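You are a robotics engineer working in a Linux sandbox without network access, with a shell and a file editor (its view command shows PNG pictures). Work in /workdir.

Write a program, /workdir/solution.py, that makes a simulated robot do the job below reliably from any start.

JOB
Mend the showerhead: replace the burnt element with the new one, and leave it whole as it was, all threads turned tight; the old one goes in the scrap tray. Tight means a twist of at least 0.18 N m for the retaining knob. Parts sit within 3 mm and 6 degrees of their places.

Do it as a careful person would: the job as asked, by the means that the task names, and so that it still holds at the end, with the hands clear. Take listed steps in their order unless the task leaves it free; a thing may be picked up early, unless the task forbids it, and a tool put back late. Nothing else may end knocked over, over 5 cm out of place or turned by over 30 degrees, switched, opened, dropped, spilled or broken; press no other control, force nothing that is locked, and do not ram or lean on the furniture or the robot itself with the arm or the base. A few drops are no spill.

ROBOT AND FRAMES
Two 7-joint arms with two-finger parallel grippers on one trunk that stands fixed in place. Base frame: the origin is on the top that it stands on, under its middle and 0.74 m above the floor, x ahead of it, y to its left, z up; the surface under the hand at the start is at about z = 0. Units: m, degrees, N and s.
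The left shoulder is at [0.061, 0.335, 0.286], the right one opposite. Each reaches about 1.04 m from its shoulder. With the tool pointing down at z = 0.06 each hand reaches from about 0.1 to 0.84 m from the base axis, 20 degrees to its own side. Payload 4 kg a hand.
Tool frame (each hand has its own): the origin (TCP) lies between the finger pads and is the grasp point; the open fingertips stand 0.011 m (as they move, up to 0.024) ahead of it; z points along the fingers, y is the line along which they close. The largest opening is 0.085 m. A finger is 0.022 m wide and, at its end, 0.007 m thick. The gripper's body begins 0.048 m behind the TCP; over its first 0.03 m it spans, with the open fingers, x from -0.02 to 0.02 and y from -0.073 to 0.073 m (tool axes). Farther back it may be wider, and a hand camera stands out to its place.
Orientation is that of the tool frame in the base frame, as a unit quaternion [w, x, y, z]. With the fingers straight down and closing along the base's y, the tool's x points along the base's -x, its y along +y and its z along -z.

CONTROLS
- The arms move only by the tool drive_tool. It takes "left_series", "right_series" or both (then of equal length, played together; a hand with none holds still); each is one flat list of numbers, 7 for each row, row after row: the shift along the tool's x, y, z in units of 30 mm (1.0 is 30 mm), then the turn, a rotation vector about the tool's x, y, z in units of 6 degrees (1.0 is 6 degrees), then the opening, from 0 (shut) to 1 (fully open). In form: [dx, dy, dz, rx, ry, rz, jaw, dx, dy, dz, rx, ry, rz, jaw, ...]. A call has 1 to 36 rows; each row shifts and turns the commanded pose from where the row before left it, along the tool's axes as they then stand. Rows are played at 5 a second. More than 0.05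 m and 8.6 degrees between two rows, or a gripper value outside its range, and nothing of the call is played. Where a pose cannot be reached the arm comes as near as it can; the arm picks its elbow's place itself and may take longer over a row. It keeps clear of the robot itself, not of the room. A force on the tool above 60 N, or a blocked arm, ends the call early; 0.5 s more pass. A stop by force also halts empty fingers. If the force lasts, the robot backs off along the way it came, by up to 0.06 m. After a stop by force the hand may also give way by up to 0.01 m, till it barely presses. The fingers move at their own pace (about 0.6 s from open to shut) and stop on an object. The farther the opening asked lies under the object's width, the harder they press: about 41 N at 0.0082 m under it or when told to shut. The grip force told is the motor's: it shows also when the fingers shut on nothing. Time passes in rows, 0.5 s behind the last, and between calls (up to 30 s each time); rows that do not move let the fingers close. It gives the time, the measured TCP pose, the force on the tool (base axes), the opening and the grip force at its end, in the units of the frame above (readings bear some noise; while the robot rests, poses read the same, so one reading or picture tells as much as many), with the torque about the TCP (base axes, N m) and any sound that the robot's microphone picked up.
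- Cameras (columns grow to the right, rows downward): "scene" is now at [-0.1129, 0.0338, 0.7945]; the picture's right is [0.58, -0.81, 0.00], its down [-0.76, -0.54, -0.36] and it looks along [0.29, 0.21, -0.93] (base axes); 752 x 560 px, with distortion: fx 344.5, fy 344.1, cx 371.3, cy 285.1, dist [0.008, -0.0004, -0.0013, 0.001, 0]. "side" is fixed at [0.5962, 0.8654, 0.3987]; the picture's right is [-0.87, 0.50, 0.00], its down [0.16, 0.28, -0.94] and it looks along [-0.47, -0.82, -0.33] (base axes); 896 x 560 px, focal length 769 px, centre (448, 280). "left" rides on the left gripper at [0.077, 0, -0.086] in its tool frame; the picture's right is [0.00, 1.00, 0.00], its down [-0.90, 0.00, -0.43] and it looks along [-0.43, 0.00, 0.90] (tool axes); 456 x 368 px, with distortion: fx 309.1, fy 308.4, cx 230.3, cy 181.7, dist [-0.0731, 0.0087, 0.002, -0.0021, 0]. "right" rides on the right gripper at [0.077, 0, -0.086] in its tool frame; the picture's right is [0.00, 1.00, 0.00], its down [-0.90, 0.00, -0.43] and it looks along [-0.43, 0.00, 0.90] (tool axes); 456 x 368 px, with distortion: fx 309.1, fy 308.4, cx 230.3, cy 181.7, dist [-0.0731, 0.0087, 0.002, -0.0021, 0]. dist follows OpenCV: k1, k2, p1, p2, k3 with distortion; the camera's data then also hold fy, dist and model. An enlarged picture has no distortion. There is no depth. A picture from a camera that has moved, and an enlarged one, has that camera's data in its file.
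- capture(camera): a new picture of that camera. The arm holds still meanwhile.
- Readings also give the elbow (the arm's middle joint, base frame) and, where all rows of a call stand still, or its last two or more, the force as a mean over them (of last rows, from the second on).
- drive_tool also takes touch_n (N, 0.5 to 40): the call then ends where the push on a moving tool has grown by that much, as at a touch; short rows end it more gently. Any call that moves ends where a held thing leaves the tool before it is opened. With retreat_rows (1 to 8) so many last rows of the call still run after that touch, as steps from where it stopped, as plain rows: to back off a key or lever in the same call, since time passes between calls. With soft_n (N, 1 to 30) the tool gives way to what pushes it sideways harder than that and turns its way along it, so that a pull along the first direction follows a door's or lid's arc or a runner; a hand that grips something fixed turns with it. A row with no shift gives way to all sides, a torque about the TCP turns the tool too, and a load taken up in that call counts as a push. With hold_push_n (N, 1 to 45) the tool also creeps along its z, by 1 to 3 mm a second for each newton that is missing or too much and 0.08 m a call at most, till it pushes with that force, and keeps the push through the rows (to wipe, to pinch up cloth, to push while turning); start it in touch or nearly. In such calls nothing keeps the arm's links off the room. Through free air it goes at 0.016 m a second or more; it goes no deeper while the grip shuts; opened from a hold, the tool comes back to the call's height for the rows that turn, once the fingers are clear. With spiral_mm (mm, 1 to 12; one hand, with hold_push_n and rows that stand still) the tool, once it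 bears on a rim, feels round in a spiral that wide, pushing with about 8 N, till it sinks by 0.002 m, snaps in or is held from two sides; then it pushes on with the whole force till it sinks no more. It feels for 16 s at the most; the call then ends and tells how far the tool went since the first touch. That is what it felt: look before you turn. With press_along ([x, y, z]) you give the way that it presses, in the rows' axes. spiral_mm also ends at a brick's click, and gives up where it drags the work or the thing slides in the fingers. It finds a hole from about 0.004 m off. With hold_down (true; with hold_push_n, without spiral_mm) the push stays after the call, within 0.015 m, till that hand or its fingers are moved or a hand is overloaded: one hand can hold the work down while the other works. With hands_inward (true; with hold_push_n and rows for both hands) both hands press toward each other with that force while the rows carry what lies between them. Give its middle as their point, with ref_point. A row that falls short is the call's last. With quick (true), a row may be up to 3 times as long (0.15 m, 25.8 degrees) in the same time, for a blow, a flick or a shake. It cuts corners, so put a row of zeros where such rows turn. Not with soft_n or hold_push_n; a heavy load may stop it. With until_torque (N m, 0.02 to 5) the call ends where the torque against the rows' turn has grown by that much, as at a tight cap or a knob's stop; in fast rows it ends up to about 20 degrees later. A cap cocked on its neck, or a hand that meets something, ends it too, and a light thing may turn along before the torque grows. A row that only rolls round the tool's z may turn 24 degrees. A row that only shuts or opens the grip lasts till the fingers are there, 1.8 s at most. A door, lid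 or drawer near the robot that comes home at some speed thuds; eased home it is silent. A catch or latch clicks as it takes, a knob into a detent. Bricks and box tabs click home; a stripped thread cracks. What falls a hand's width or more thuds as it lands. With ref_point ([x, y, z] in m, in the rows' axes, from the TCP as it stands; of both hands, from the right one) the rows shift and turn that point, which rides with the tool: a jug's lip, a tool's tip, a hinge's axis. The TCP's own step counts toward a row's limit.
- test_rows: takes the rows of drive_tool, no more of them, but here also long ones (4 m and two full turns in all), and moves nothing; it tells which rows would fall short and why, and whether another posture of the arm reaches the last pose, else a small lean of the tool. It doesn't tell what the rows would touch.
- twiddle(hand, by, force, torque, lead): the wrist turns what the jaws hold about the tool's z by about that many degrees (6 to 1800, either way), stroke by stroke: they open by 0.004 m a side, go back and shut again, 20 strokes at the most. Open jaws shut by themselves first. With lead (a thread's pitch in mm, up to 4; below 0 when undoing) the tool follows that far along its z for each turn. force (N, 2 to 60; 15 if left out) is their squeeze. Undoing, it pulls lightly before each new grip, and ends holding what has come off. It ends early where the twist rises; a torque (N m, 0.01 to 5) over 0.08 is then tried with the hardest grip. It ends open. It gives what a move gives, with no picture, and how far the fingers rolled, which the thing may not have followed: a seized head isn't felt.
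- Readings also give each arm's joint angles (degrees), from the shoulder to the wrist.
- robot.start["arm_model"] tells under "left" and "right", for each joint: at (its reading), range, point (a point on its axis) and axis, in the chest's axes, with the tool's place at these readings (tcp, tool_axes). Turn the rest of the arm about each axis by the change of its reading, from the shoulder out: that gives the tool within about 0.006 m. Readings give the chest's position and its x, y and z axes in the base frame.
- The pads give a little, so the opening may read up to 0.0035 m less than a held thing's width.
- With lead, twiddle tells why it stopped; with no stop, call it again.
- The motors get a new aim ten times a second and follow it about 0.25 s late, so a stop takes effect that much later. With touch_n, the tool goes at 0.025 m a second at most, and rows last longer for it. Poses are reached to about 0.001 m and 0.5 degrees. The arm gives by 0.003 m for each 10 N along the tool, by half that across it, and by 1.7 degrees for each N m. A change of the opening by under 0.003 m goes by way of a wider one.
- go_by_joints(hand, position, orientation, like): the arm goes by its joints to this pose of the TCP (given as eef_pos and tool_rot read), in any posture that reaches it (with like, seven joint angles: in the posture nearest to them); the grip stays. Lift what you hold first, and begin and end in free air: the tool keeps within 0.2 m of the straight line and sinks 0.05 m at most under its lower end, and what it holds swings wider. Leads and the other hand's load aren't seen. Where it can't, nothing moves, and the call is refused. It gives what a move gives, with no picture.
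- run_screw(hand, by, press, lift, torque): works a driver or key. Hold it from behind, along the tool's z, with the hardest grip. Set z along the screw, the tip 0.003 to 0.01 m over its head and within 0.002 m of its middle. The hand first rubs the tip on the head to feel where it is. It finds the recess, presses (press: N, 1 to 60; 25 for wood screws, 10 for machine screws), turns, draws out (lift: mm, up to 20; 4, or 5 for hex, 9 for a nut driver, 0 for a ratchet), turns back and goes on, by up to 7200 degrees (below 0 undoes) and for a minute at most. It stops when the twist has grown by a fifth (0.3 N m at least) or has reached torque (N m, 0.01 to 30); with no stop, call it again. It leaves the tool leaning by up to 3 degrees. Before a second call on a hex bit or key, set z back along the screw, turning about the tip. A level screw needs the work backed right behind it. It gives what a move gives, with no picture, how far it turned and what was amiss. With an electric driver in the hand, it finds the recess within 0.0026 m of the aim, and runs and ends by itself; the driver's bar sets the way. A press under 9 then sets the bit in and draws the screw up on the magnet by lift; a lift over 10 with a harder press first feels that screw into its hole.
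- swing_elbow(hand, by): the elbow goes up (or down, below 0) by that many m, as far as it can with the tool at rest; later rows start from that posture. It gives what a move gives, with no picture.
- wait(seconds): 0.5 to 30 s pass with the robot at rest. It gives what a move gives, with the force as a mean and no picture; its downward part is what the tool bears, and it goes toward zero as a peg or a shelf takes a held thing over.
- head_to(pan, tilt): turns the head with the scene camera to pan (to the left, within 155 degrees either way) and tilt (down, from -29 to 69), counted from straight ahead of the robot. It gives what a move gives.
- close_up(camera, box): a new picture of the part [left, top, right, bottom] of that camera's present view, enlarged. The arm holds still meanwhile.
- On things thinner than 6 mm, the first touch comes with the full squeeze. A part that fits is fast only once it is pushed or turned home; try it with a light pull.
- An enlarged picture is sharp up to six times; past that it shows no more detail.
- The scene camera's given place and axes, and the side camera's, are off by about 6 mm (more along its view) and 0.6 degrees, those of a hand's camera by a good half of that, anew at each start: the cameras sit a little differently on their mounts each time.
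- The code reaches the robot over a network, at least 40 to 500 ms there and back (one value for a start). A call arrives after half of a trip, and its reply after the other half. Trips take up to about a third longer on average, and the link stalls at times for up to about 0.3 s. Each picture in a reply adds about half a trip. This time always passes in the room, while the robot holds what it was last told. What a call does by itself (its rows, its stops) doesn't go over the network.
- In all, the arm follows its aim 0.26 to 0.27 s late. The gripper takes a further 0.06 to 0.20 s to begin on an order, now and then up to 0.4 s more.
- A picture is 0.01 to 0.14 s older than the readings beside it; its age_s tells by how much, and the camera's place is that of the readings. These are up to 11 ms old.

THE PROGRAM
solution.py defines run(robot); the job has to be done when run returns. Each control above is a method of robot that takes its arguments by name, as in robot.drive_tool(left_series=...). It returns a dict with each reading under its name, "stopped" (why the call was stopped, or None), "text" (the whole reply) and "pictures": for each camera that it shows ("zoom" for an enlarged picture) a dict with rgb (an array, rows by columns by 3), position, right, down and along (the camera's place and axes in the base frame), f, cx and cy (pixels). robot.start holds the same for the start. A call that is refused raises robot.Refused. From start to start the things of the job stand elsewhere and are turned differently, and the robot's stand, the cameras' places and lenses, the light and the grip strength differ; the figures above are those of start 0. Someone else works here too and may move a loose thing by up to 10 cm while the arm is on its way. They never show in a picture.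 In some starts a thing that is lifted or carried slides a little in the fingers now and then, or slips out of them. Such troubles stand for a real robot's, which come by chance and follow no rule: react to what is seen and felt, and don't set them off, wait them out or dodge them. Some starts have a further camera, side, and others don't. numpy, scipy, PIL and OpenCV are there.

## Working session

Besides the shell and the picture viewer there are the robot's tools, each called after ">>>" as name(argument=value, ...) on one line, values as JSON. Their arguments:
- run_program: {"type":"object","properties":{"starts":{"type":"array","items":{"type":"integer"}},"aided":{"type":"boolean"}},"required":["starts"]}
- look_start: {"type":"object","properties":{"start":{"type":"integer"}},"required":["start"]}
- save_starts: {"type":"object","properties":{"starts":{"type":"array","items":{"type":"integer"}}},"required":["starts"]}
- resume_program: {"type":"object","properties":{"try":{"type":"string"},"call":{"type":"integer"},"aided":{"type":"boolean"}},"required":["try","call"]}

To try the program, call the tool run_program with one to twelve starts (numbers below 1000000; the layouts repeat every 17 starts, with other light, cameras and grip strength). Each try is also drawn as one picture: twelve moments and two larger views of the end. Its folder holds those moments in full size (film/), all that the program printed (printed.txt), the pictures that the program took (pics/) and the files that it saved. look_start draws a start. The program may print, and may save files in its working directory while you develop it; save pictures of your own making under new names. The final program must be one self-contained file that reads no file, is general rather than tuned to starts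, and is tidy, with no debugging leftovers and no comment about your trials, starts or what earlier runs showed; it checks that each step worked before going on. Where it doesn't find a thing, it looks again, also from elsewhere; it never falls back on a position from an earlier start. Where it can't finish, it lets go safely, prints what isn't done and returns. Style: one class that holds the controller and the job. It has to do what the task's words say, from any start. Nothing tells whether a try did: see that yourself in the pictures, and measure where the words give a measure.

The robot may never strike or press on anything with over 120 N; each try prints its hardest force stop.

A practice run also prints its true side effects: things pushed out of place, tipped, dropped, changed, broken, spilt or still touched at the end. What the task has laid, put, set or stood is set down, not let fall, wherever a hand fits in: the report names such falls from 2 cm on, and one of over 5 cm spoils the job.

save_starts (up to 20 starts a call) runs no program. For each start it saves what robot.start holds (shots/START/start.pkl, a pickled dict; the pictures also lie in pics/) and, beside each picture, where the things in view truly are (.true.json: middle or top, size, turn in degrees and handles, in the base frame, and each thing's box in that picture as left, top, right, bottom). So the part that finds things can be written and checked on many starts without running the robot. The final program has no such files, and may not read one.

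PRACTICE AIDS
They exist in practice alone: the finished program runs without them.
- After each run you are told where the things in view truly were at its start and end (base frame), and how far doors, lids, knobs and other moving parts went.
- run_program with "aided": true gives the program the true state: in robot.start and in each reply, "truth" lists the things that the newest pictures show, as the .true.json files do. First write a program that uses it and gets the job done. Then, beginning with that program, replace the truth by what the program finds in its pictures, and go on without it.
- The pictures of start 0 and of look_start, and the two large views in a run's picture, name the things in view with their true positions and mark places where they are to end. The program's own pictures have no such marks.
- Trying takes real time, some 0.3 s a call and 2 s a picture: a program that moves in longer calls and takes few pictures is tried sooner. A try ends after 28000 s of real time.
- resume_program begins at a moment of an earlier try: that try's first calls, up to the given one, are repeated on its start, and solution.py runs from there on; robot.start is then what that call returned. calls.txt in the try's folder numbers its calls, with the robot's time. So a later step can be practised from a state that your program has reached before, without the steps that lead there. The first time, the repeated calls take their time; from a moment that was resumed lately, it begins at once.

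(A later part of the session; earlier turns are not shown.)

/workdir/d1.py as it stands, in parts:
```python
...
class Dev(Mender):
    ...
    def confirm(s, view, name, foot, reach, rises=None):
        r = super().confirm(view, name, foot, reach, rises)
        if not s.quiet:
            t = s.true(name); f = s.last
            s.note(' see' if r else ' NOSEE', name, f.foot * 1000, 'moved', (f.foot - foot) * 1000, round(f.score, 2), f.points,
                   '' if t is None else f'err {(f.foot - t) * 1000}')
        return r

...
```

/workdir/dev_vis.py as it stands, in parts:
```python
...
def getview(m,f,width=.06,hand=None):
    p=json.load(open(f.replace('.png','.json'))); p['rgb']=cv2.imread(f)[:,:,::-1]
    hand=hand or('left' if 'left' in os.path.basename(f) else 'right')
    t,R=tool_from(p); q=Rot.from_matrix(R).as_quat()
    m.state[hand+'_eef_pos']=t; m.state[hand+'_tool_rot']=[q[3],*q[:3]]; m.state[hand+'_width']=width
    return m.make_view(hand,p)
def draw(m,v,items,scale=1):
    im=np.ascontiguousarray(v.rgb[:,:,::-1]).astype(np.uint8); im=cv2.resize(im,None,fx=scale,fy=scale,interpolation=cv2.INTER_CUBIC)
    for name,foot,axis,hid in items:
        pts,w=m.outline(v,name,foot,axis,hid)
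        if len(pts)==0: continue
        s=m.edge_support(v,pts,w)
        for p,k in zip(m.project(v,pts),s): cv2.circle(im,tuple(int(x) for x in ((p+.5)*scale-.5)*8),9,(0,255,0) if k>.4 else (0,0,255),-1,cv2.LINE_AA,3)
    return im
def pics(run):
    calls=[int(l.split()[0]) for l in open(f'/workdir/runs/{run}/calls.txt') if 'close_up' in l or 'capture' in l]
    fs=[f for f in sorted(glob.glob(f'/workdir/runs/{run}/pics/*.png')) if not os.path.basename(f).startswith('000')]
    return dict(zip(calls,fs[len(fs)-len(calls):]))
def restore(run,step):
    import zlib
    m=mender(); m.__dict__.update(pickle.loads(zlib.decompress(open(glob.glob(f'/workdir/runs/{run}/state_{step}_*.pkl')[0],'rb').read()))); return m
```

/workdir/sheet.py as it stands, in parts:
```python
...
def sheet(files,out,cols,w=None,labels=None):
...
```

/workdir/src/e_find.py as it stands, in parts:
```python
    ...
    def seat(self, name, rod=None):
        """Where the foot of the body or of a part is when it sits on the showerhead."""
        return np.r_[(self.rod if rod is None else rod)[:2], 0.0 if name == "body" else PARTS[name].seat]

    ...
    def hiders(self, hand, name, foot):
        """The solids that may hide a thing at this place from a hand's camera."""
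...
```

>>> run_program(starts=[98,101,102,103,104,105,106,107,108,109,110,111])

```text
start 98: the program ran to its end; ended at 761 s after 339 calls; force stops 0; side effects: none; picture: runs/028_start98/film.png
truly, at the start (base frame, m): shower body middle [0.219, 0.152, 0.064], turned 168.0 degrees; spray rose middle [0.183, 0.16, 0.091], turned 168.0 degrees; new element middle [0.171, 0.287, 0.026], turned -170.0 degrees; retaining knob middle [0.183, 0.16, 0.125], turned 168.0 degrees; shower scrap top [0.204, -0.115, 0.004], turned -86.0 degrees; small orange t-shirt middle [0.379, 0.43, 0.023]; leaflet middle [0.603, 0.036, 0.133], turned -88.0 degrees; red lead middle [0.413, 0.564, 0.002]; red plug middle [0.298, 0.545, 0.006], turned 55.0 degrees; black plug middle [0.348, 0.603, 0.006], turned -75.0 degrees; black lead middle [0.462, 0.622, 0.002]; red plug middle [0.298, 0.583, 0.006], turned -84.0 degrees; black plug middle [0.348, 0.641, 0.006], turned -70.0 degrees; scrap tray middle [0.204, -0.115, 0.011], turned -86.0 degrees; yellow lead middle [0.412, 0.68, 0.002]; yellow plug middle [0.298, 0.661, 0.006], turned 69.0 degrees
truly, at the end (base frame, m): shower body middle [0.218, 0.153, 0.064], turned 170.0 degrees; spray rose middle [0.183, 0.16, 0.091], turned 169.0 degrees; new element middle [0.182, 0.16, 0.052], turned -114.0 degrees; retaining knob middle [0.182, 0.16, 0.125], turned 164.0 degrees; burnt element middle [0.21, -0.11, 0.026], turned 158.0 degrees; shower scrap top [0.204, -0.115, 0.004], turned -86.0 degrees; black plug middle [0.348, 0.603, 0.006], turned -75.0 degrees; red plug middle [0.298, 0.545, 0.006], turned 55.0 degrees; red plug middle [0.298, 0.583, 0.006], turned -84.0 degrees; white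 plug middle [0.298, -0.5, 0.006], turned 89.0 degrees; blue plug middle [0.348, -0.481, 0.006], turned 86.0 degrees; black plug middle [0.348, 0.641, 0.006], turned -70.0 degrees; red lead middle [0.413, 0.564, 0.002]; small orange t-shirt middle [0.379, 0.43, 0.023]; yellow plug middle [0.298, 0.661, 0.006], turned 69.0 degrees; blue plug middle [0.348, -0.443, 0.006], turned -75.0 degrees
END 11 of 11

start 101: the program ran to its end; ended at 725 s after 366 calls; force stops 0; side effects: none; picture: runs/028_start101/film.png
truly, at the start (base frame, m): shower body middle [0.203, 0.185, 0.064], turned 172.0 degrees; spray rose middle [0.168, 0.19, 0.091], turned 172.0 degrees; new element middle [0.293, 0.352, 0.026], turned -31.0 degrees; retaining knob middle [0.168, 0.19, 0.125], turned 172.0 degrees; shower scrap top [0.234, -0.086, 0.004], turned -78.0 degrees; small orange t-shirt middle [0.429, 0.48, 0.023]; red plug middle [0.348, 0.595, 0.006], turned 55.0 degrees; red plug middle [0.348, 0.633, 0.006], turned -84.0 degrees; black plug middle [0.398, 0.653, 0.006], turned -75.0 degrees; red lead middle [0.463, 0.614, 0.002]; black plug middle [0.398, 0.691, 0.006], turned -70.0 degrees; leaflet middle [0.632, 0.001, 0.133], turned -93.0 degrees; yellow plug middle [0.348, 0.711, 0.006], turned 69.0 degrees; black lead middle [0.512, 0.672, 0.002]; scrap tray middle [0.234, -0.086, 0.011], turned -78.0 degrees; yellow lead middle [0.462, 0.73, 0.002]
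truly, at the end (base frame, m): shower body middle [0.2, 0.187, 0.064], turned 172.0 degrees; spray rose middle [0.163, 0.192, 0.091], turned 171.0 degrees; new element middle [0.164, 0.191, 0.052], turned -25.0 degrees; retaining knob middle [0.164, 0.191, 0.125], turned -123.0 degrees; burnt element middle [0.232, -0.08, 0.026], turned 160.0 degrees; shower scrap top [0.234, -0.086, 0.004], turned -78.0 degrees; red plug middle [0.348, 0.595, 0.006], turned 55.0 degrees; small orange t-shirt middle [0.429, 0.48, 0.023]; red plug middle [0.348, 0.633, 0.006], turned -84.0 degrees; black plug middle [0.398, 0.653, 0.006], turned -75.0 degrees; white plug middle [0.348, -0.45, 0.006], turned 89.0 degrees; blue plug middle [0.398, -0.431, 0.006], turned 86.0 degrees; black plug middle [0.398, 0.691, 0.006], turned -70.0 degrees; red lead middle [0.463, 0.614, 0.002]; yellow plug middle [0.348, 0.711, 0.006], turned 69.0 degrees; blue plug middle [0.398, -0.393, 0.006], turned -75.0 degrees
254 Trouble: the fingers missed the strainer.
END 11 of 11

start 102: the program ran to its end; ended at 838 s after 419 calls; force stops 0; side effects: none; picture: runs/028_start102/film.png
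truly, at the start (base frame, m): shower body middle [0.152, 0.166, 0.064], turned 133.0 degrees; spray rose middle [0.127, 0.192, 0.091], turned 133.0 degrees; new element middle [0.263, 0.438, 0.026], turned -4.0 degrees; retaining knob middle [0.127, 0.192, 0.125], turned 133.0 degrees; shower scrap top [0.237, -0.074, 0.004], turned -88.0 degrees; red lead middle [0.463, 0.614, 0.002]; black plug middle [0.398, 0.653, 0.006], turned -75.0 degrees; small orange t-shirt middle [0.429, 0.48, 0.023]; black lead middle [0.512, 0.672, 0.002]; black plug middle [0.398, 0.691, 0.006], turned -70.0 degrees; red plug middle [0.348, 0.595, 0.006], turned 55.0 degrees; red plug middle [0.348, 0.633, 0.006], turned -84.0 degrees; yellow lead middle [0.462, 0.73, 0.002]; yellow plug middle [0.348, 0.711, 0.006], turned 69.0 degrees; leaflet middle [0.598, 0.156, 0.133], turned -89.0 degrees; yellow plug middle [0.348, 0.749, 0.006], turned -80.0 degrees
truly, at the end (base frame, m): shower body middle [0.149, 0.169, 0.064], turned 135.0 degrees; heating chamber middle [0.123, 0.195, 0.056], turned 137.0 degrees; spray rose middle [0.123, 0.194, 0.091], turned 135.0 degrees; new element middle [0.123, 0.195, 0.052], turned -105.0 degrees; retaining knob middle [0.123, 0.195, 0.125], turned 115.0 degrees; burnt element middle [0.24, -0.07, 0.026], turned 157.0 degrees; shower scrap top [0.237, -0.074, 0.004], turned -88.0 degrees; red plug middle [0.348, 0.595, 0.006], turned 55.0 degrees; small orange t-shirt middle [0.429, 0.48, 0.023]; red plug middle [0.348, 0.633, 0.006], turned -84.0 degrees; black plug middle [0.398, 0.653, 0.006], turned -75.0 degrees; white plug middle [0.348, -0.45, 0.006], turned 89.0 degrees; blue plug middle [0.398, -0.431, 0.006], turned 86.0 degrees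; black plug middle [0.398, 0.691, 0.006], turned -70.0 degrees; red lead middle [0.463, 0.614, 0.002]; yellow plug middle [0.348, 0.711, 0.006], turned 69.0 degrees
END 11 of 11

start 103: the program ran to its end; ended at 659 s after 325 calls; force stops 0; side effects: none; picture: runs/028_start103/film.png
truly, at the start (base frame, m): shower body middle [0.279, -0.052, 0.064], turned -150.0 degrees; spray rose middle [0.248, -0.07, 0.091], turned -150.0 degrees; new element middle [0.162, 0.221, 0.026], turned -37.0 degrees; retaining knob middle [0.248, -0.07, 0.125], turned -150.0 degrees; shower scrap top [0.188, -0.278, 0.004], turned -89.0 degrees; leaflet middle [0.58, -0.007, 0.133], turned -90.0 degrees; small yellow t-shirt middle [0.374, -0.403, 0.021]; small orange t-shirt middle [0.379, 0.28, 0.023]; spares tray middle [0.2, 0.17, 0.011], turned -90.0 degrees; green lead middle [0.412, -0.554, 0.002]; green plug middle [0.298, -0.535, 0.006], turned -77.0 degrees; scrap tray middle [0.188, -0.278, 0.011], turned -89.0 degrees; blue plug middle [0.348, -0.593, 0.006], turned -75.0 degrees; green plug middle [0.298, -0.573, 0.006], turned -79.0 degrees; blue lead middle [0.462, -0.612, 0.002]; blue plug middle [0.348, -0.631, 0.006], turned 86.0 degrees
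truly, at the end (base frame, m): shower body middle [0.275, -0.05, 0.064], turned -149.0 degrees; spray rose middle [0.244, -0.068, 0.091], turned -149.0 degrees; new element middle [0.244, -0.069, 0.052], turned -3.0 degrees; retaining knob middle [0.244, -0.069, 0.125], turned -138.0 degrees; burnt element middle [0.195, -0.272, 0.026], turned -22.0 degrees; shower scrap top [0.187, -0.278, 0.004], turned -89.0 degrees; blue plug middle [0.348, -0.593, 0.006], turned -75.0 degrees; yellow plug middle [0.298, 0.549, 0.006], turned -80.0 degrees; green plug middle [0.298, -0.573, 0.006], turned -79.0 degrees; green plug middle [0.298, -0.535, 0.006], turned -77.0 degrees; yellow plug middle [0.298, 0.511, 0.006], turned 69.0 degrees; black plug middle [0.348, 0.491, 0.006], turned -70.0 degrees; blue plug middle [0.348, -0.631, 0.006], turned 86.0 degrees; green lead middle [0.412, -0.554, 0.002]; yellow lead middle [0.412, 0.53, 0.002]; white plug middle [0.298, -0.65, 0.006], turned 89.0 degrees
END 11 of 11

start 104: the program ran to its end; ended at 711 s after 332 calls; force stops 0; side effects: none; picture: runs/028_start104/film.png
truly, at the start (base frame, m): shower body middle [0.255, -0.097, 0.064], turned -146.0 degrees; spray rose middle [0.226, -0.117, 0.091], turned -146.0 degrees; new element middle [0.204, 0.25, 0.022], turned 43.0 degrees; retaining knob middle [0.226, -0.117, 0.125], turned -146.0 degrees; shower scrap top [0.211, -0.294, 0.004], turned -102.0 degrees; leaflet middle [0.563, -0.154, 0.133], turned -89.0 degrees; small yellow t-shirt middle [0.374, -0.453, 0.021]; green lead middle [0.412, -0.604, 0.002]; green plug middle [0.298, -0.585, 0.006], turned -77.0 degrees; blue plug middle [0.348, -0.643, 0.006], turned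 -75.0 degrees; blue lead middle [0.462, -0.662, 0.002]; green plug middle [0.298, -0.623, 0.006], turned -79.0 degrees; small orange t-shirt middle [0.379, 0.23, 0.023]; blue plug middle [0.348, -0.681, 0.006], turned 86.0 degrees; scrap tray middle [0.211, -0.294, 0.011], turned -102.0 degrees
truly, at the end (base frame, m): shower body middle [0.254, -0.099, 0.064], turned -147.0 degrees; spray rose middle [0.224, -0.119, 0.091], turned -146.0 degrees; new element middle [0.224, -0.119, 0.052], turned 62.0 degrees; retaining knob middle [0.224, -0.119, 0.125], turned -162.0 degrees; burnt element middle [0.218, -0.289, 0.026], turned -161.0 degrees; shower scrap top [0.211, -0.294, 0.004], turned -102.0 degrees; green plug middle [0.298, -0.585, 0.006], turned -77.0 degrees; small yellow t-shirt middle [0.374, -0.453, 0.021]; yellow plug middle [0.298, 0.499, 0.006], turned -80.0 degrees; green plug middle [0.298, -0.623, 0.006], turned -79.0 degrees; blue plug middle [0.348, -0.643, 0.006], turned -75.0 degrees; green lead middle [0.412, -0.604, 0.002]; yellow plug middle [0.298, 0.461, 0.006], turned 69.0 degrees; black plug middle [0.348, 0.441, 0.006], turned -70.0 degrees; yellow lead middle [0.412, 0.48, 0.002]; blue plug middle [0.348, -0.681, 0.006], turned 86.0 degrees
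205 Trouble: the fingers met something on the way down to the chamber.
END 11 of 11

start 105: the program ran to its end; ended at 640 s after 321 calls; force stops 0; side effects: none; picture: runs/028_start105/film.png
truly, at the start (base frame, m): shower body middle [0.209, 0.107, 0.064], turned -164.0 degrees; spray rose middle [0.175, 0.098, 0.091], turned -164.0 degrees; new element middle [0.217, 0.225, 0.022], turned 133.0 degrees; retaining knob middle [0.175, 0.098, 0.125], turned -164.0 degrees; shower scrap top [0.257, -0.089, 0.004], turned -106.0 degrees; red lead middle [0.463, 0.564, 0.002]; black plug middle [0.398, 0.603, 0.006], turned -75.0 degrees; black plug middle [0.398, 0.641, 0.006], turned -70.0 degrees; red plug middle [0.348, 0.583, 0.006], turned -84.0 degrees; small orange t-shirt middle [0.429, 0.43, 0.023]; red plug middle [0.348, 0.545, 0.006], turned 55.0 degrees; black lead middle [0.512, 0.622, 0.002]; yellow lead middle [0.462, 0.68, 0.002]; yellow plug middle [0.348, 0.661, 0.006], turned 69.0 degrees; leaflet middle [0.592, 0.078, 0.133], turned -72.0 degrees; yellow plug middle [0.348, 0.699, 0.006], turned -80.0 degrees
truly, at the end (base frame, m): shower body middle [0.205, 0.111, 0.064], turned -163.0 degrees; spray rose middle [0.17, 0.101, 0.091], turned -163.0 degrees; new element middle [0.17, 0.101, 0.052], turned 132.0 degrees; retaining knob middle [0.17, 0.101, 0.125], turned -178.0 degrees; shower scrap top [0.257, -0.089, 0.004], turned -106.0 degrees; white plug middle [0.348, -0.5, 0.006], turned 89.0 degrees; blue plug middle [0.398, -0.481, 0.006], turned 86.0 degrees; small orange t-shirt middle [0.429, 0.43, 0.023]; blue plug middle [0.398, -0.443, 0.006], turned -75.0 degrees; green plug middle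 [0.348, -0.423, 0.006], turned -79.0 degrees; green plug middle [0.348, -0.385, 0.006], turned -77.0 degrees; green lead middle [0.462, -0.404, 0.002]; blue lead middle [0.512, -0.462, 0.002]; spares tray middle [0.249, 0.356, 0.011], turned -101.0 degrees; small yellow t-shirt middle [0.424, -0.253, 0.021]
END 11 of 11

start 106: the program ran to its end; ended at 750 s after 383 calls; force stops 0; side effects: none; picture: runs/028_start106/film.png
truly, at the start (base frame, m): shower body middle [0.313, -0.088, 0.064], turned -155.0 degrees; spray rose middle [0.28, -0.103, 0.091], turned -155.0 degrees; new element middle [0.237, 0.16, 0.026], turned -145.0 degrees; retaining knob middle [0.28, -0.103, 0.125], turned -155.0 degrees; shower scrap top [0.227, -0.286, 0.004], turned -96.0 degrees; leaflet middle [0.576, -0.139, 0.133], turned -93.0 degrees; small yellow t-shirt middle [0.374, -0.453, 0.021]; green lead middle [0.412, -0.604, 0.002]; small orange t-shirt middle [0.379, 0.23, 0.023]; maize cup middle [0.88, 0.08, 0.168], turned 0.0 degrees; blue lead middle [0.462, -0.662, 0.002]; green plug middle [0.298, -0.585, 0.006], turned -77.0 degrees; blue plug middle [0.348, -0.643, 0.006], turned -75.0 degrees; bean cup middle [0.88, -0.07, 0.168], turned 0.0 degrees; green plug middle [0.298, -0.623, 0.006], turned -79.0 degrees; blue plug middle [0.348, -0.681, 0.006], turned 86.0 degrees
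truly, at the end (base frame, m): shower body middle [0.318, -0.083, 0.064], turned -156.0 degrees; strainer disc middle [0.286, -0.097, 0.09], turned -156.0 degrees; spray rose middle [0.286, -0.098, 0.091], turned -157.0 degrees; new element middle [0.285, -0.097, 0.052], turned -104.0 degrees; retaining knob middle [0.285, -0.097, 0.125], turned -112.0 degrees; burnt element middle [0.224, -0.299, 0.026], turned -87.0 degrees; shower scrap top [0.227, -0.286, 0.004], turned -96.0 degrees; green plug middle [0.298, -0.585, 0.006], turned -77.0 degrees; small yellow t-shirt middle [0.374, -0.453, 0.021]; green plug middle [0.298, -0.623, 0.006], turned -79.0 degrees; blue plug middle [0.348, -0.643, 0.006], turned -75.0 degrees; green lead middle [0.412, -0.604, 0.002]; blue plug middle [0.348, -0.681, 0.006], turned 86.0 degrees; white plug middle [0.298, -0.7, 0.006], turned 89.0 degrees; blue lead middle [0.462, -0.662, 0.002]; black lead middle [0.462, 0.422, 0.002]
241 Trouble: the new element did not go onto the rod.
END 11 of 11

start 107: the program ran to its end; ended at 834 s after 402 calls; force stops 0; side effects: none; picture: runs/028_start107/film.png
truly, at the start (base frame, m): shower body middle [0.15, 0.158, 0.064], turned 157.0 degrees; spray rose middle [0.117, 0.172, 0.091], turned 157.0 degrees; new element middle [0.266, 0.512, 0.022], turned -116.0 degrees; retaining knob middle [0.117, 0.172, 0.125], turned 157.0 degrees; shower scrap top [0.245, -0.078, 0.004], turned -91.0 degrees; black plug middle [0.398, 0.653, 0.006], turned -75.0 degrees; red lead middle [0.463, 0.614, 0.002]; black plug middle [0.398, 0.691, 0.006], turned -70.0 degrees; red plug middle [0.348, 0.633, 0.006], turned -84.0 degrees; red plug middle [0.348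, 0.595, 0.006], turned 55.0 degrees; small orange t-shirt middle [0.429, 0.48, 0.023]; black lead middle [0.512, 0.672, 0.002]; scrap tray middle [0.245, -0.078, 0.011], turned -91.0 degrees; yellow plug middle [0.348, 0.711, 0.006], turned 69.0 degrees; yellow lead middle [0.462, 0.73, 0.002]; yellow plug middle [0.348, 0.749, 0.006], turned -80.0 degrees
truly, at the end (base frame, m): shower body middle [0.15, 0.16, 0.064], turned 157.0 degrees; heating chamber middle [0.117, 0.174, 0.056], turned 159.0 degrees; strainer disc middle [0.117, 0.174, 0.09], turned 157.0 degrees; spray rose middle [0.117, 0.174, 0.091], turned 160.0 degrees; new element middle [0.117, 0.174, 0.052], turned -176.0 degrees; retaining knob middle [0.117, 0.174, 0.125], turned 128.0 degrees; burnt element middle [0.241, -0.07, 0.026], turned 158.0 degrees; shower scrap top [0.245, -0.078, 0.004], turned -91.0 degrees; red plug middle [0.348, 0.595, 0.006], turned 55.0 degrees; small orange t-shirt middle [0.429, 0.48, 0.023]; red plug middle [0.348, 0.633, 0.006], turned -84.0 degrees; white plug middle [0.348, -0.45, 0.006], turned 89.0 degrees; black plug middle [0.398, 0.653, 0.006], turned -75.0 degrees; blue plug middle [0.398, -0.431, 0.006], turned 86.0 degrees; black plug middle [0.398, 0.691, 0.006], turned -70.0 degrees; red lead middle [0.463, 0.614, 0.002]
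297 Trouble: the fingers missed the rose.
END 11 of 11

start 108: the program ran to its end; ended at 743 s after 362 calls; force stops 0; side effects: none; picture: runs/028_start108/film.png
truly, at the start (base frame, m): shower body middle [0.182, 0.018, 0.064], turned -161.0 degrees; spray rose middle [0.148, 0.007, 0.091], turned -161.0 degrees; new element middle [0.056, 0.24, 0.022], turned 126.0 degrees; retaining knob middle [0.148, 0.007, 0.125], turned -161.0 degrees; shower scrap top [0.211, -0.191, 0.004], turned -94.0 degrees; leaflet middle [0.538, -0.034, 0.133], turned -89.0 degrees; small orange t-shirt middle [0.379, 0.33, 0.023]; spares tray middle [0.219, 0.229, 0.011], turned -84.0 degrees; small yellow t-shirt middle [0.374, -0.353, 0.021]; red plug middle [0.298, 0.445, 0.006], turned 55.0 degrees; red lead middle [0.413, 0.464, 0.002]; scrap tray middle [0.211, -0.191, 0.011], turned -94.0 degrees; red plug middle [0.298, 0.483, 0.006], turned -84.0 degrees; black plug middle [0.348, 0.503, 0.006], turned -75.0 degrees; black lead middle [0.462, 0.522, 0.002]; black plug middle [0.348, 0.541, 0.006], turned -70.0 degrees
truly, at the end (base frame, m): shower body middle [0.178, 0.013, 0.064], turned -163.0 degrees; spray rose middle [0.143, 0.003, 0.091], turned -147.0 degrees; new element middle [0.143, 0.003, 0.052], turned -155.0 degrees; retaining knob middle [0.143, 0.003, 0.125], turned 168.0 degrees; burnt element middle [0.216, -0.185, 0.026], turned -177.0 degrees; shower scrap top [0.211, -0.191, 0.004], turned -94.0 degrees; black plug middle [0.348, 0.541, 0.006], turned -70.0 degrees; blue plug middle [0.348, -0.543, 0.006], turned -75.0 degrees; blue plug middle [0.348, -0.581, 0.006], turned 86.0 degrees; yellow plug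 middle [0.298, 0.561, 0.006], turned 69.0 degrees; black plug middle [0.348, 0.503, 0.006], turned -75.0 degrees; yellow plug middle [0.298, 0.599, 0.006], turned -80.0 degrees; green plug middle [0.298, -0.523, 0.006], turned -79.0 degrees; white plug middle [0.298, -0.6, 0.006], turned 89.0 degrees; red plug middle [0.298, 0.483, 0.006], turned -84.0 degrees; green plug middle [0.298, -0.485, 0.006], turned -77.0 degrees
END 11 of 11

start 109: the program ran to its end; ended at 729 s after 323 calls; force stops 0; side effects: none; picture: runs/028_start109/film.png
truly, at the start (base frame, m): shower body middle [0.232, -0.089, 0.064], turned -133.0 degrees; spray rose middle [0.208, -0.115, 0.091], turned -133.0 degrees; new element middle [0.203, 0.141, 0.026], turned 161.0 degrees; retaining knob middle [0.208, -0.115, 0.125], turned -133.0 degrees; shower scrap top [0.226, -0.293, 0.004], turned -84.0 degrees; small yellow t-shirt middle [0.374, -0.453, 0.021]; leaflet middle [0.603, -0.088, 0.133], turned -88.0 degrees; green lead middle [0.412, -0.604, 0.002]; green plug middle [0.298, -0.585, 0.006], turned -77.0 degrees; blue plug middle [0.348, -0.643, 0.006], turned -75.0 degrees; green plug middle [0.298, -0.623, 0.006], turned -79.0 degrees; blue lead middle [0.462, -0.662, 0.002]; blue plug middle [0.348, -0.681, 0.006], turned 86.0 degrees; white plug middle [0.298, -0.7, 0.006], turned 89.0 degrees; small orange t-shirt middle [0.379, 0.23, 0.023]; scrap tray middle [0.226, -0.293, 0.011], turned -84.0 degrees
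truly, at the end (base frame, m): shower body middle [0.231, -0.089, 0.064], turned -136.0 degrees; spray rose middle [0.205, -0.114, 0.091], turned -135.0 degrees; new element middle [0.205, -0.114, 0.052], turned 142.0 degrees; retaining knob middle [0.205, -0.114, 0.125], turned -154.0 degrees; burnt element middle [0.24, -0.261, 0.026], turned -110.0 degrees; shower scrap top [0.226, -0.293, 0.004], turned -84.0 degrees; green plug middle [0.298, -0.585, 0.006], turned -77.0 degrees; small yellow t-shirt middle [0.374, -0.453, 0.021]; green plug middle [0.298, -0.623, 0.006], turned -79.0 degrees; yellow plug middle [0.298, 0.499, 0.006], turned -80.0 degrees; blue plug middle [0.348, -0.643, 0.006], turned -75.0 degrees; green lead middle [0.412, -0.604, 0.002]; yellow plug middle [0.298, 0.461, 0.006], turned 69.0 degrees; black plug middle [0.348, 0.441, 0.006], turned -70.0 degrees; yellow lead middle [0.412, 0.48, 0.002]; blue plug middle [0.348, -0.681, 0.006], turned 86.0 degrees
END 11 of 11

start 110: the program ran to its end; ended at 650 s after 326 calls; force stops 0; side effects: none; picture: runs/028_start110/film.png
truly, at the start (base frame, m): shower body middle [0.226, 0.009, 0.064], turned 147.0 degrees; spray rose middle [0.196, 0.029, 0.091], turned 147.0 degrees; new element middle [0.158, 0.154, 0.022], turned 157.0 degrees; retaining knob middle [0.196, 0.029, 0.125], turned 147.0 degrees; shower scrap top [0.255, -0.2, 0.004], turned -97.0 degrees; leaflet middle [0.643, -0.044, 0.133], turned -95.0 degrees; small orange t-shirt middle [0.429, 0.33, 0.023]; scrap tray middle [0.255, -0.2, 0.011], turned -97.0 degrees; small yellow t-shirt middle [0.424, -0.353, 0.021]; red lead middle [0.463, 0.464, 0.002]; spares tray middle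 [0.267, 0.231, 0.011], turned -88.0 degrees; red plug middle [0.348, 0.445, 0.006], turned 55.0 degrees; black plug middle [0.398, 0.503, 0.006], turned -75.0 degrees; red plug middle [0.348, 0.483, 0.006], turned -84.0 degrees; black lead middle [0.512, 0.522, 0.002]; black plug middle [0.398, 0.541, 0.006], turned -70.0 degrees
truly, at the end (base frame, m): shower body middle [0.224, 0.011, 0.064], turned 148.0 degrees; spray rose middle [0.193, 0.03, 0.091], turned 148.0 degrees; new element middle [0.194, 0.03, 0.052], turned 133.0 degrees; retaining knob middle [0.194, 0.03, 0.125], turned 129.0 degrees; burnt element middle [0.271, -0.182, 0.026], turned 39.0 degrees; shower scrap top [0.255, -0.2, 0.004], turned -97.0 degrees; green plug middle [0.348, -0.523, 0.006], turned -79.0 degrees; white plug middle [0.348, -0.6, 0.006], turned 89.0 degrees; blue plug middle [0.398, -0.543, 0.006], turned -75.0 degrees; blue plug middle [0.398, -0.581, 0.006], turned 86.0 degrees; black plug middle [0.398, 0.541, 0.006], turned -70.0 degrees; green plug middle [0.348, -0.485, 0.006], turned -77.0 degrees; red plug middle [0.348, 0.483, 0.006], turned -84.0 degrees; black plug middle [0.398, 0.503, 0.006], turned -75.0 degrees; red plug middle [0.348, 0.445, 0.006], turned 55.0 degrees; yellow lead middle [0.462, 0.58, 0.002]
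END 11 of 11

start 111: the program ran to its end; ended at 685 s after 323 calls; force stops 0; side effects: none; picture: runs/028_start111/film.png
truly, at the start (base frame, m): shower body middle [0.098, 0.127, 0.064], turned 179.0 degrees; spray rose middle [0.062, 0.128, 0.091], turned 179.0 degrees; new element middle [0.26, 0.016, 0.022], turned -167.0 degrees; retaining knob middle [0.062, 0.128, 0.125], turned 179.0 degrees; shower scrap top [0.177, -0.184, 0.004], turned -77.0 degrees; red lead middle [0.413, 0.514, 0.002]; black lead middle [0.462, 0.572, 0.002]; small orange t-shirt middle [0.379, 0.38, 0.023]; black plug middle [0.348, 0.553, 0.006], turned -75.0 degrees; leaflet middle [0.593, -0.008, 0.133], turned -91.0 degrees; yellow lead middle [0.412, 0.63, 0.002]; black plug middle [0.348, 0.591, 0.006], turned -70.0 degrees; red plug middle [0.298, 0.495, 0.006], turned 55.0 degrees; red plug middle [0.298, 0.533, 0.006], turned -84.0 degrees; yellow plug middle [0.298, 0.611, 0.006], turned 69.0 degrees; yellow plug middle [0.298, 0.649, 0.006], turned -80.0 degrees
truly, at the end (base frame, m): shower body middle [0.095, 0.13, 0.064], turned -180.0 degrees; spray rose middle [0.059, 0.129, 0.091], turned -179.0 degrees; new element middle [0.059, 0.13, 0.052], turned 177.0 degrees; retaining knob middle [0.059, 0.13, 0.125], turned 164.0 degrees; burnt element middle [0.19, -0.192, 0.026], turned 180.0 degrees; shower scrap top [0.177, -0.184, 0.004], turned -77.0 degrees; black plug middle [0.348, 0.553, 0.006], turned -75.0 degrees; blue plug middle [0.348, -0.531, 0.006], turned 86.0 degrees; black plug middle [0.348, 0.591, 0.006], turned -70.0 degrees; white plug middle [0.298, -0.55, 0.006], turned 89.0 degrees; red plug middle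 [0.298, 0.533, 0.006], turned -84.0 degrees; yellow plug middle [0.298, 0.611, 0.006], turned 69.0 degrees; blue plug middle [0.348, -0.493, 0.006], turned -75.0 degrees; red plug middle [0.298, 0.495, 0.006], turned 55.0 degrees; green plug middle [0.298, -0.473, 0.006], turned -79.0 degrees; yellow plug middle [0.298, 0.649, 0.006], turned -80.0 degrees
END 11 of 11
```

```bash
cd /workdir; grep -n "" runs/028_start106/log.txt | sed -n '/STEP 6/,/STEP 7/p' | cut -c1-220
```

```text
72:192  395.6 STEP 6 put on the new element left
73:195  399.4  see new element [238.1 160.9   5. ] moved [0.3 1.9 3. ] 0.9 77 
74:198  405.9  grasp left new element [96.1  0. ] [ 0.5 -0.  54.8] 0.0316 [-0.1, -0.2, 1.4]
75:202  410.6  see body [284.1 -95.8  -0. ] moved [-0.2  0.1 -0. ] 0.93 152 
76:203  410.6  NOHELD new element [ 0.5 -0.  54.8] 0.0 
77:205  415.8  lower [283.7 -95.5  84.8] [136.8   0. ] 97.8 [-0.1, -0.2, 0.1]
78:209  418.8  see body [284.1 -95.6   0.1] moved [0.1 0.2 0.1] 0.92 152 
79:210  418.8  held new element [-6.9 -1.  61. ] 4.1 
80:212  424.4  lower [285.3 -98.   91.4] [136.8   4.1] 91.7 [-0.8, 0.4, 0.2]
81:216  427.6  see body [284.1 -95.7   0.2] moved [ 0.  -0.1  0.2] 0.89 162 
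82:217  427.6  held new element [ 1.1 -2.  53.8] 0.8 
83:219  432.9  lower [283.4 -95.9  83.8] [136.8   0.8] 97.4 [-0.1, -0.3, -0.7]
84:223  435.8  see body [284.1 -95.9   0. ] moved [-0.1 -0.3  0. ] 0.94 152 
85:224  435.8  held new element [ 0.5 -1.9 54.1] 2.0 
86:226  441.0  lower [279.1 -95.7  84. ] [136.8   2. ] 98.6 [-0.6, -0.4, -0.6]
87:230  443.9  see body [284.1 -95.8   0. ] moved [0.1 0.1 0. ] 0.94 152 
88:231  443.9  held new element [ 0.6 -2.1 54.1] 2.0 
89:233  449.2  lower [280.9 -93.6  84.1] [136.8   2. ] 98.3 [0.2, -0.2, 0.3]
90:237  452.1  see body [284.1 -95.8   0.1] moved [-0.   0.   0.1] 0.95 152 
91:238  452.1  held new element [ 0.3 -1.9 53.9] 2.0 
92:240  457.4  lower [281.3 -97.6  83.8] [136.8   2. ] 97.3 [0.1, 0.0, -0.5]
93:241  458.7 TROUBLE the new element did not go onto the rod
94:245  460.8  see body [284.2 -95.9   0.1] moved [ 0.1 -0.1  0.1] 0.95 152 
95:246  460.8  held new element [ 0.4 -1.9 53.8] 2.0 
96:248  471.2 HEARD ['heard: snap']
97:248  471.2  lower [281.3 -95.7  83.7] [136.8   2. ] 0.7 [-0.7, 0.0, -0.2]
98:250  474.7  letgo new element [285.  -96.7  30.6]
99:253  476.6  see body [285.  -96.8   0.1] moved [ 0.9 -0.9  0.1] 0.91 172 
100:254  476.6  onrod new element 0.85 72 [ 0.1 -0.1  0.5] 
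101:254  476.6 STEP 7 put on the chamber left
```

View /workdir/runs/028_start105/film.png

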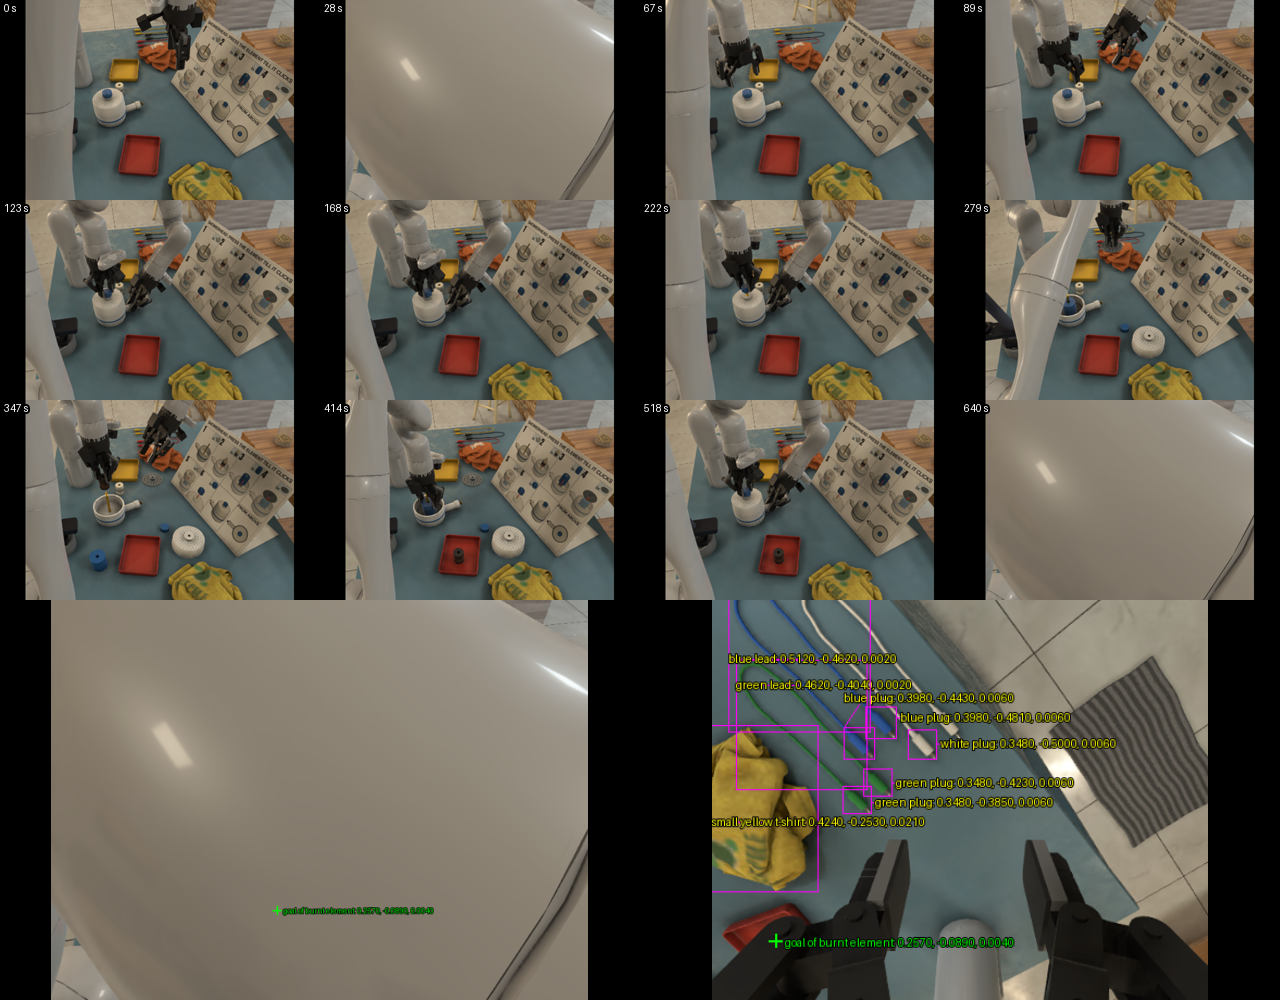

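```bash
cd /workdir && ls runs/028_start106/pics | sed -n '55,100p' | tr '\n' ' '; cat dev_vis.py; cat sheet.py; grep -n "" runs/028_start106/log.txt | sed -n '1,72p' | cut -c1-200
```

```text
167_left.json 167_left.png 168_zoom.json 168_zoom.png 175_zoom.json 175_zoom.png 183_left.json 183_left.png 184_zoom.json 184_zoom.png 191_zoom.json 191_zoom.png 194_zoom.json 194_zoom.png 199_zoom.json 199_zoom.png 203_zoom.json 203_zoom.png 218_left.json 218_left.png 219_zoom.json 219_zoom.png 225_left.json 225_left.png 228_zoom.json 228_zoom.png 235_zoom.json 235_zoom.png 236_zoom.json 236_zoom.png 243_zoom.json 243_zoom.png 244_zoom.json 244_zoom.png 250_zoom.json 250_zoom.png 251_zoom.json 251_zoom.png 258_zoom.json 258_zoom.png 259_zoom.json 259_zoom.png 265_zoom.json 265_zoom.png 266_zoom.json 266_zoom.png import pickle,json,numpy as np,cv2,glob,os
from types import SimpleNamespace as NS
from scipy.spatial.transform import Rotation as Rot
np.set_printoptions(precision=4,suppress=True,linewidth=170,legacy='1.25')
def source(): return ''.join(open(f).read() for f in sorted(glob.glob('/workdir/src/*.py')))
G={}; exec(compile(source(),'src','exec'),G)
ST=pickle.load(open('/workdir/shots/3/start.pkl','rb'))
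def mender(st=ST): return G['Mender'](NS(start=st))
def tool_from(p):
    A=np.c_[p['right'],p['down'],p['along']]; c,s=np.cos(np.radians(25.6)),np.sin(np.radians(25.6))
    L=np.array([[0,1,0],[-c,0,-s],[-s,0,c]]).T
    R=A@L.T; return np.array(p['position'])-R@[.077,0,-.086],R
def getview(m,f,width=.06,hand=None):
    p=json.load(open(f.replace('.png','.json'))); p['rgb']=cv2.imread(f)[:,:,::-1]
    hand=hand or('left' if 'left' in os.path.basename(f) else 'right')
    t,R=tool_from(p); q=Rot.from_matrix(R).as_quat()
    m.state[hand+'_eef_pos']=t; m.state[hand+'_tool_rot']=[q[3],*q[:3]]; m.state[hand+'_width']=width
    return m.make_view(hand,p)
def draw(m,v,items,scale=1):
    im=np.ascontiguousarray(v.rgb[:,:,::-1]).astype(np.uint8); im=cv2.resize(im,None,fx=scale,fy=scale,interpolation=cv2.INTER_CUBIC)
    for name,foot,axis,hid in items:
        pts,w=m.outline(v,name,foot,axis,hid)
        if len(pts)==0: continue
        s=m.edge_support(v,pts,w)
        for p,k in zip(m.project(v,pts),s): cv2.circle(im,tuple(int(x) for x in ((p+.5)*scale-.5)*8),9,(0,255,0) if k>.4 else (0,0,255),-1,cv2.LINE_AA,3)
    return im
def pics(run):
    calls=[int(l.split()[0]) for l in open(f'/workdir/runs/{run}/calls.txt') if 'close_up' in l or 'capture' in l]
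    fs=[f for f in sorted(glob.glob(f'/workdir/runs/{run}/pics/*.png')) if not os.path.basename(f).startswith('000')]
    return dict(zip(calls,fs[len(fs)-len(calls):]))
def restore(run,step):
    import zlib
    m=mender(); m.__dict__.update(pickle.loads(zlib.decompress(open(glob.glob(f'/workdir/runs/{run}/state_{step}_*.pkl')[0],'rb').read()))); return m
import sys,cv2,numpy as np
def sheet(files,out,cols,w=None,labels=None):
    ims=[cv2.imread(f) if isinstance(f,str) else f for f in files]
    w=w or ims[0].shape[1]
    ims=[cv2.resize(i,(w,int(i.shape[0]*w/i.shape[1])),interpolation=cv2.INTER_AREA if w<i.shape[1] else cv2.INTER_CUBIC) for i in ims]
    h=max(i.shape[0] for i in ims)
    rows=(len(ims)+cols-1)//cols
    S=np.zeros((rows*h,cols*w,3),np.uint8)
    for k,i in enumerate(ims):
        r,c=divmod(k,cols)
        S[r*h:r*h+i.shape[0],c*w:c*w+w]=i
        l=labels[k] if labels else (files[k] if isinstance(files[k],str) else str(k))
        cv2.putText(S,str(l)[-40:],(c*w+4,r*h+16),0,0.5,(0,0,0),3);cv2.putText(S,str(l)[-40:],(c*w+4,r*h+16),0,0.5,(0,255,255),1)
    cv2.imwrite(out,S)
if __name__=='__main__':
    sheet(sys.argv[4:],sys.argv[1],int(sys.argv[2]),int(sys.argv[3]))
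1:  0    0.0 STEP 0 find the showerhead, the new element and the scrap tray None
2: 28   37.4  find knob [ 282.4 -101.1  121.8] 0.8 74
3: 28   37.4  see rose [ 282.  -104.7   65.3] moved [-0.4 -3.6 -0.7] 0.7 98 
4: 28   37.4  find knob [ 282.8 -107.   121.5] 0.83 73
5: 28   37.4  see rose [ 281.2 -106.9   67.7] moved [-1.6  0.1  1.7] 0.83 109 
6: 28   37.4  find knob [ 281.4 -107.2  121.3] 0.84 71
7: 28   37.4  see rose [ 281.1 -107.    65.8] moved [-0.4  0.2 -0.2] 0.96 76 
8: 28   37.4  find new element [241.5 159.8   8.2] 0.79 82
9: 28   37.4  find new element [240.  159.5   7.8] 0.86 74
10: 28   37.4  find new element [ 505.8 -314.5    8.2] 0.56 84
11: 28   37.4  find new element [237.8 159.    3.1] 0.85 82
12: 28   37.4 STEP 1 unscrew the knob None
13: 28   37.4  plan left (3.17, 0.1, 25.0, -7, array([ -7., 233.]))
14: 28   37.4  plan right (3.25, 0.0, 25.0, 61, array([ 61., 301.]))
15: 33   63.5  see rose [ 280.5 -104.1   66.3] moved [-0.6  2.9  0.3] 0.77 108 
16: 36   66.8  see rose [ 280.5 -104.2   66.4] moved [ 0.  -0.   0.4] 0.76 110 
17: 50   81.6  mount left 4 [-2.1  1.9  0.5  5.  -0.8  5.1]
18: 53   91.0  see rose [ 281.1 -102.    66. ] moved [0.5 2.2 0. ] 0.75 103 
19: 53   91.0  plan left (3.16, 0.1, 25.0, -7, array([-19., 221.]))
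20: 57  101.2  see rose [ 281.2 -101.8   66. ] moved [ 0.1  0.2 -0. ] 0.79 109 
21: 61  106.7  see rose [ 281.2 -101.9   66. ] moved [-0.  -0.1 -0. ] 0.79 109 
22: 61  106.7  onrod knob 0.72 72 [-0.3 -0.1  0.9] 
23: 64  112.5  grasp left knob [-7.2  0. ] [-0.7  0.  28.5] 0.0314 [-1.4, -3.1, 0.7]
24: 65  117.3  turn -7 221 117.7 False [-2.6, -1.6, 3.5] [0.03, 0.04, 0.0] 0.0314
25: 67  129.5  turn -19 221 118.6 False [-3.5, -2.2, 2.2] [-0.02, 0.14, 0.01] 0.0318
26: 69  141.0  turn -19 221 119.4 False [-3.5, -3.0, -0.4] [-0.07, 0.16, -0.04] 0.0318
27: 71  152.3  turn -19 221 120.2 False [-4.1, -3.3, 0.8] [-0.12, 0.11, -0.01] 0.031
28: 73  164.4  turn -19 221 121.1 False [-1.7, -1.9, 0.5] [0.04, 0.06, 0.03] 0.0318
29: 76  167.8  onthread True 148.1
30: 78  179.4  turn -19 221 121.9 False [-2.3, -2.3, 0.3] [-0.06, 0.09, 0.0] 0.0319
31: 80  181.5  onthread True 148.9
32: 82  193.0  turn -19 221 122.7 False [-1.9, -1.7, 1.2] [-0.01, 0.11, -0.06] 0.0317
33: 85  196.3  onthread True 149.7
34: 87  208.3  turn -19 221 123.6 False [-2.8, -4.0, 1.5] [-0.03, 0.14, -0.05] 0.0315
35: 90  211.7  onthread True 150.6
36: 92  223.2  turn -19 221 124.4 False [-2.4, -2.3, 0.0] [-0.06, 0.07, -0.03] 0.032
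37: 95  226.5  onthread True 151.4
38: 97  238.2  turn -19 221 125.2 False [-1.9, -1.5, 0.1] [-0.05, 0.09, 0.02] 0.0316
39:100  241.6  onthread False 152.2
40:112  264.9  NOHELD knob [ 0.  0. 27.] -0.0 
41:114  270.5  lower [320.  45.  27.] [152.4   0. ] 1.0 [-0.2, -0.7, 0.7]
42:115  271.8  letgo knob [320.5  43.3   1. ]
43:115  271.8 STEP 2 take off the rose left
44:118  274.7  see rose [ 281.4 -101.    66.2] moved [0.3 0.9 0.2] 0.77 132 
45:121  280.7  grasp left rose [136.8   0. ] [-0.3 -0.  62.8] 0.0317 [-0.3, -0.4, 0.4]
46:126  285.4  held rose [-0.9 -2.2 62.3] -0.0 
47:128  292.4  lower [ 384.4 -217.3   62.3] [140.8  -0. ] 0.2 [0.2, 0.0, -0.5]
48:129  294.1  letgo rose [ 385.1 -214.5    0.2]
49:129  294.1 STEP 3 take off the strainer left
50:132  296.9  see body [ 281.9 -100.4    0.1] moved [0.5 0.6 0.1] 0.89 138 
51:135  303.6  grasp left strainer [136.8   0. ] [ 0.7  0.  29. ] 0.0225 [-0.2, -0.1, -0.4]
52:140  308.0  NOHELD strainer [ 0.7  0.  29. ] 0.0 
53:142  314.2  lower [ 129.7 -109.4   29. ] [119.   0.] -0.1 [1.1, -0.2, 1.5]
54:143  315.5  letgo strainer [ 130.  -109.4   -0.1]
55:143  315.5 STEP 4 take off the chamber left
56:146  318.4  see body [283.4 -98.6   0.1] moved [1.5 1.8 0.1] 0.92 168 
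57:149  326.5  grasp left chamber [136.8   0. ] [ 0.2  0.  58.1] 0.0475 [0.8, 0.2, 0.8]
58:154  334.1  NOHELD chamber [ 0.2  0.  58.1] 0.0 
59:156  340.2  lower [384.8  65.1  58.1] [160.8   0. ] -0.0 [0.6, 1.2, -0.2]
60:157  341.4  letgo chamber [384.5  64.9  -0. ]
61:157  341.4 STEP 5 move the burnt element to the scrap tray left
62:161  345.6  see body [285.2 -96.8   0.1] moved [1.8 1.8 0.1] 0.86 172 
63:164  347.7  see body [284.7 -96.8   0. ] moved [-0.5 -0.1  0. ] 0.91 172 
64:164  347.7  plan left (2.92, 0.1, 25.0, 53, array([ -7., 233.]))
65:168  356.3  see body [284.7 -96.7   0.1] moved [-0.   0.1  0.1] 0.91 172 
66:172  361.6  see body [284.2 -95.8   0.2] moved [-0.5  0.9  0.2] 0.92 172 
67:175  369.3  grasp left burnt element [52.8  0. ] [ 0.3  0.  54. ] 0.0315 [-1.0, 1.7, 2.4]
68:176  371.2 HEARD ['heard: pop']
69:187  386.6  held burnt element [-8.5 -0.6 62.4] 4.6 
70:189  392.5  lower [ 221.5 -293.3   66.9] [124.5   4.6] -5.7 [-0.5, -0.3, -0.6]
71:190  393.7  letgo burnt element [ 218.8 -290.2   -1.7]
72:192  395.6 STEP 6 put on the new element left
```

```bash
cd /workdir && cat > t32.py <<'E'
from dev_vis import *
from sheet import sheet
import sys
run='028_start106'
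P=pics(run); print(sorted(P))
m=restore(run,2)
print(m.mount,m.rod)
ims=[];lab=[]
for c in sorted(P):
    if 30<=c<=61:
        v=getview(m,P[c],hand='left')
        f=m.confirm(v,'rose',m.seat('rose',np.array([.2805,-.103])),.016)
        print(c,None if f is None else (f.foot*1000,f.score))
        ims.append(draw(m,v,[('rose',f.foot,np.array([0,0,1.]),m.hiders('left','rose',f.foot))] if f else [])); lab.append(c)
sheet(ims,'v/a.png',3,600,lab)
E
python t32.py
```

```text
[7, 10, 13, 16, 19, 22, 25, 28, 33, 36, 39, 42, 45, 48, 53, 57, 61, 111, 112, 118, 125, 126, 132, 139, 140, 146, 153, 154, 161, 164, 168, 172, 186, 187, 192, 195, 202, 203, 209, 210, 216, 217, 223, 224, 230, 231, 237, 238, 245, 246, 253, 254, 257, 264, 265, 271, 272, 275, 282, 283, 289, 290, 293, 300, 301, 307, 308, 314, 315, 318, 326, 329, 333, 337, 339, 340, 379, 380]
{'left': array([-0.0021,  0.0019,  0.0005,  0.005 , -0.0008,  0.0051])} [ 0.2812 -0.1019]
33 (array([ 281.2422, -101.9032,   65.9902]), 0.6770017027313082)
36 (array([ 281.2385, -101.7954,   66.195 ]), 0.638597473950537)
39 (array([ 281.1437, -101.8299,   66.1582]), 0.6591221392442689)
42 (array([ 281.2145, -102.1147,   65.9034]), 0.6404150309359974)
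45 (array([ 281.0098, -101.8206,   65.7961]), 0.6567926437977331)
48 (array([ 281.1664, -101.8564,   66.3646]), 0.6845212787412616)
53 (array([ 281.0744, -101.9954,   66.0059]), 0.6406668926356675)
57 (array([ 281.2126, -101.8321,   65.9948]), 0.6754775408591466)
61 (array([ 281.1709, -101.9043,   65.9618]), 0.6723892487838748)
```

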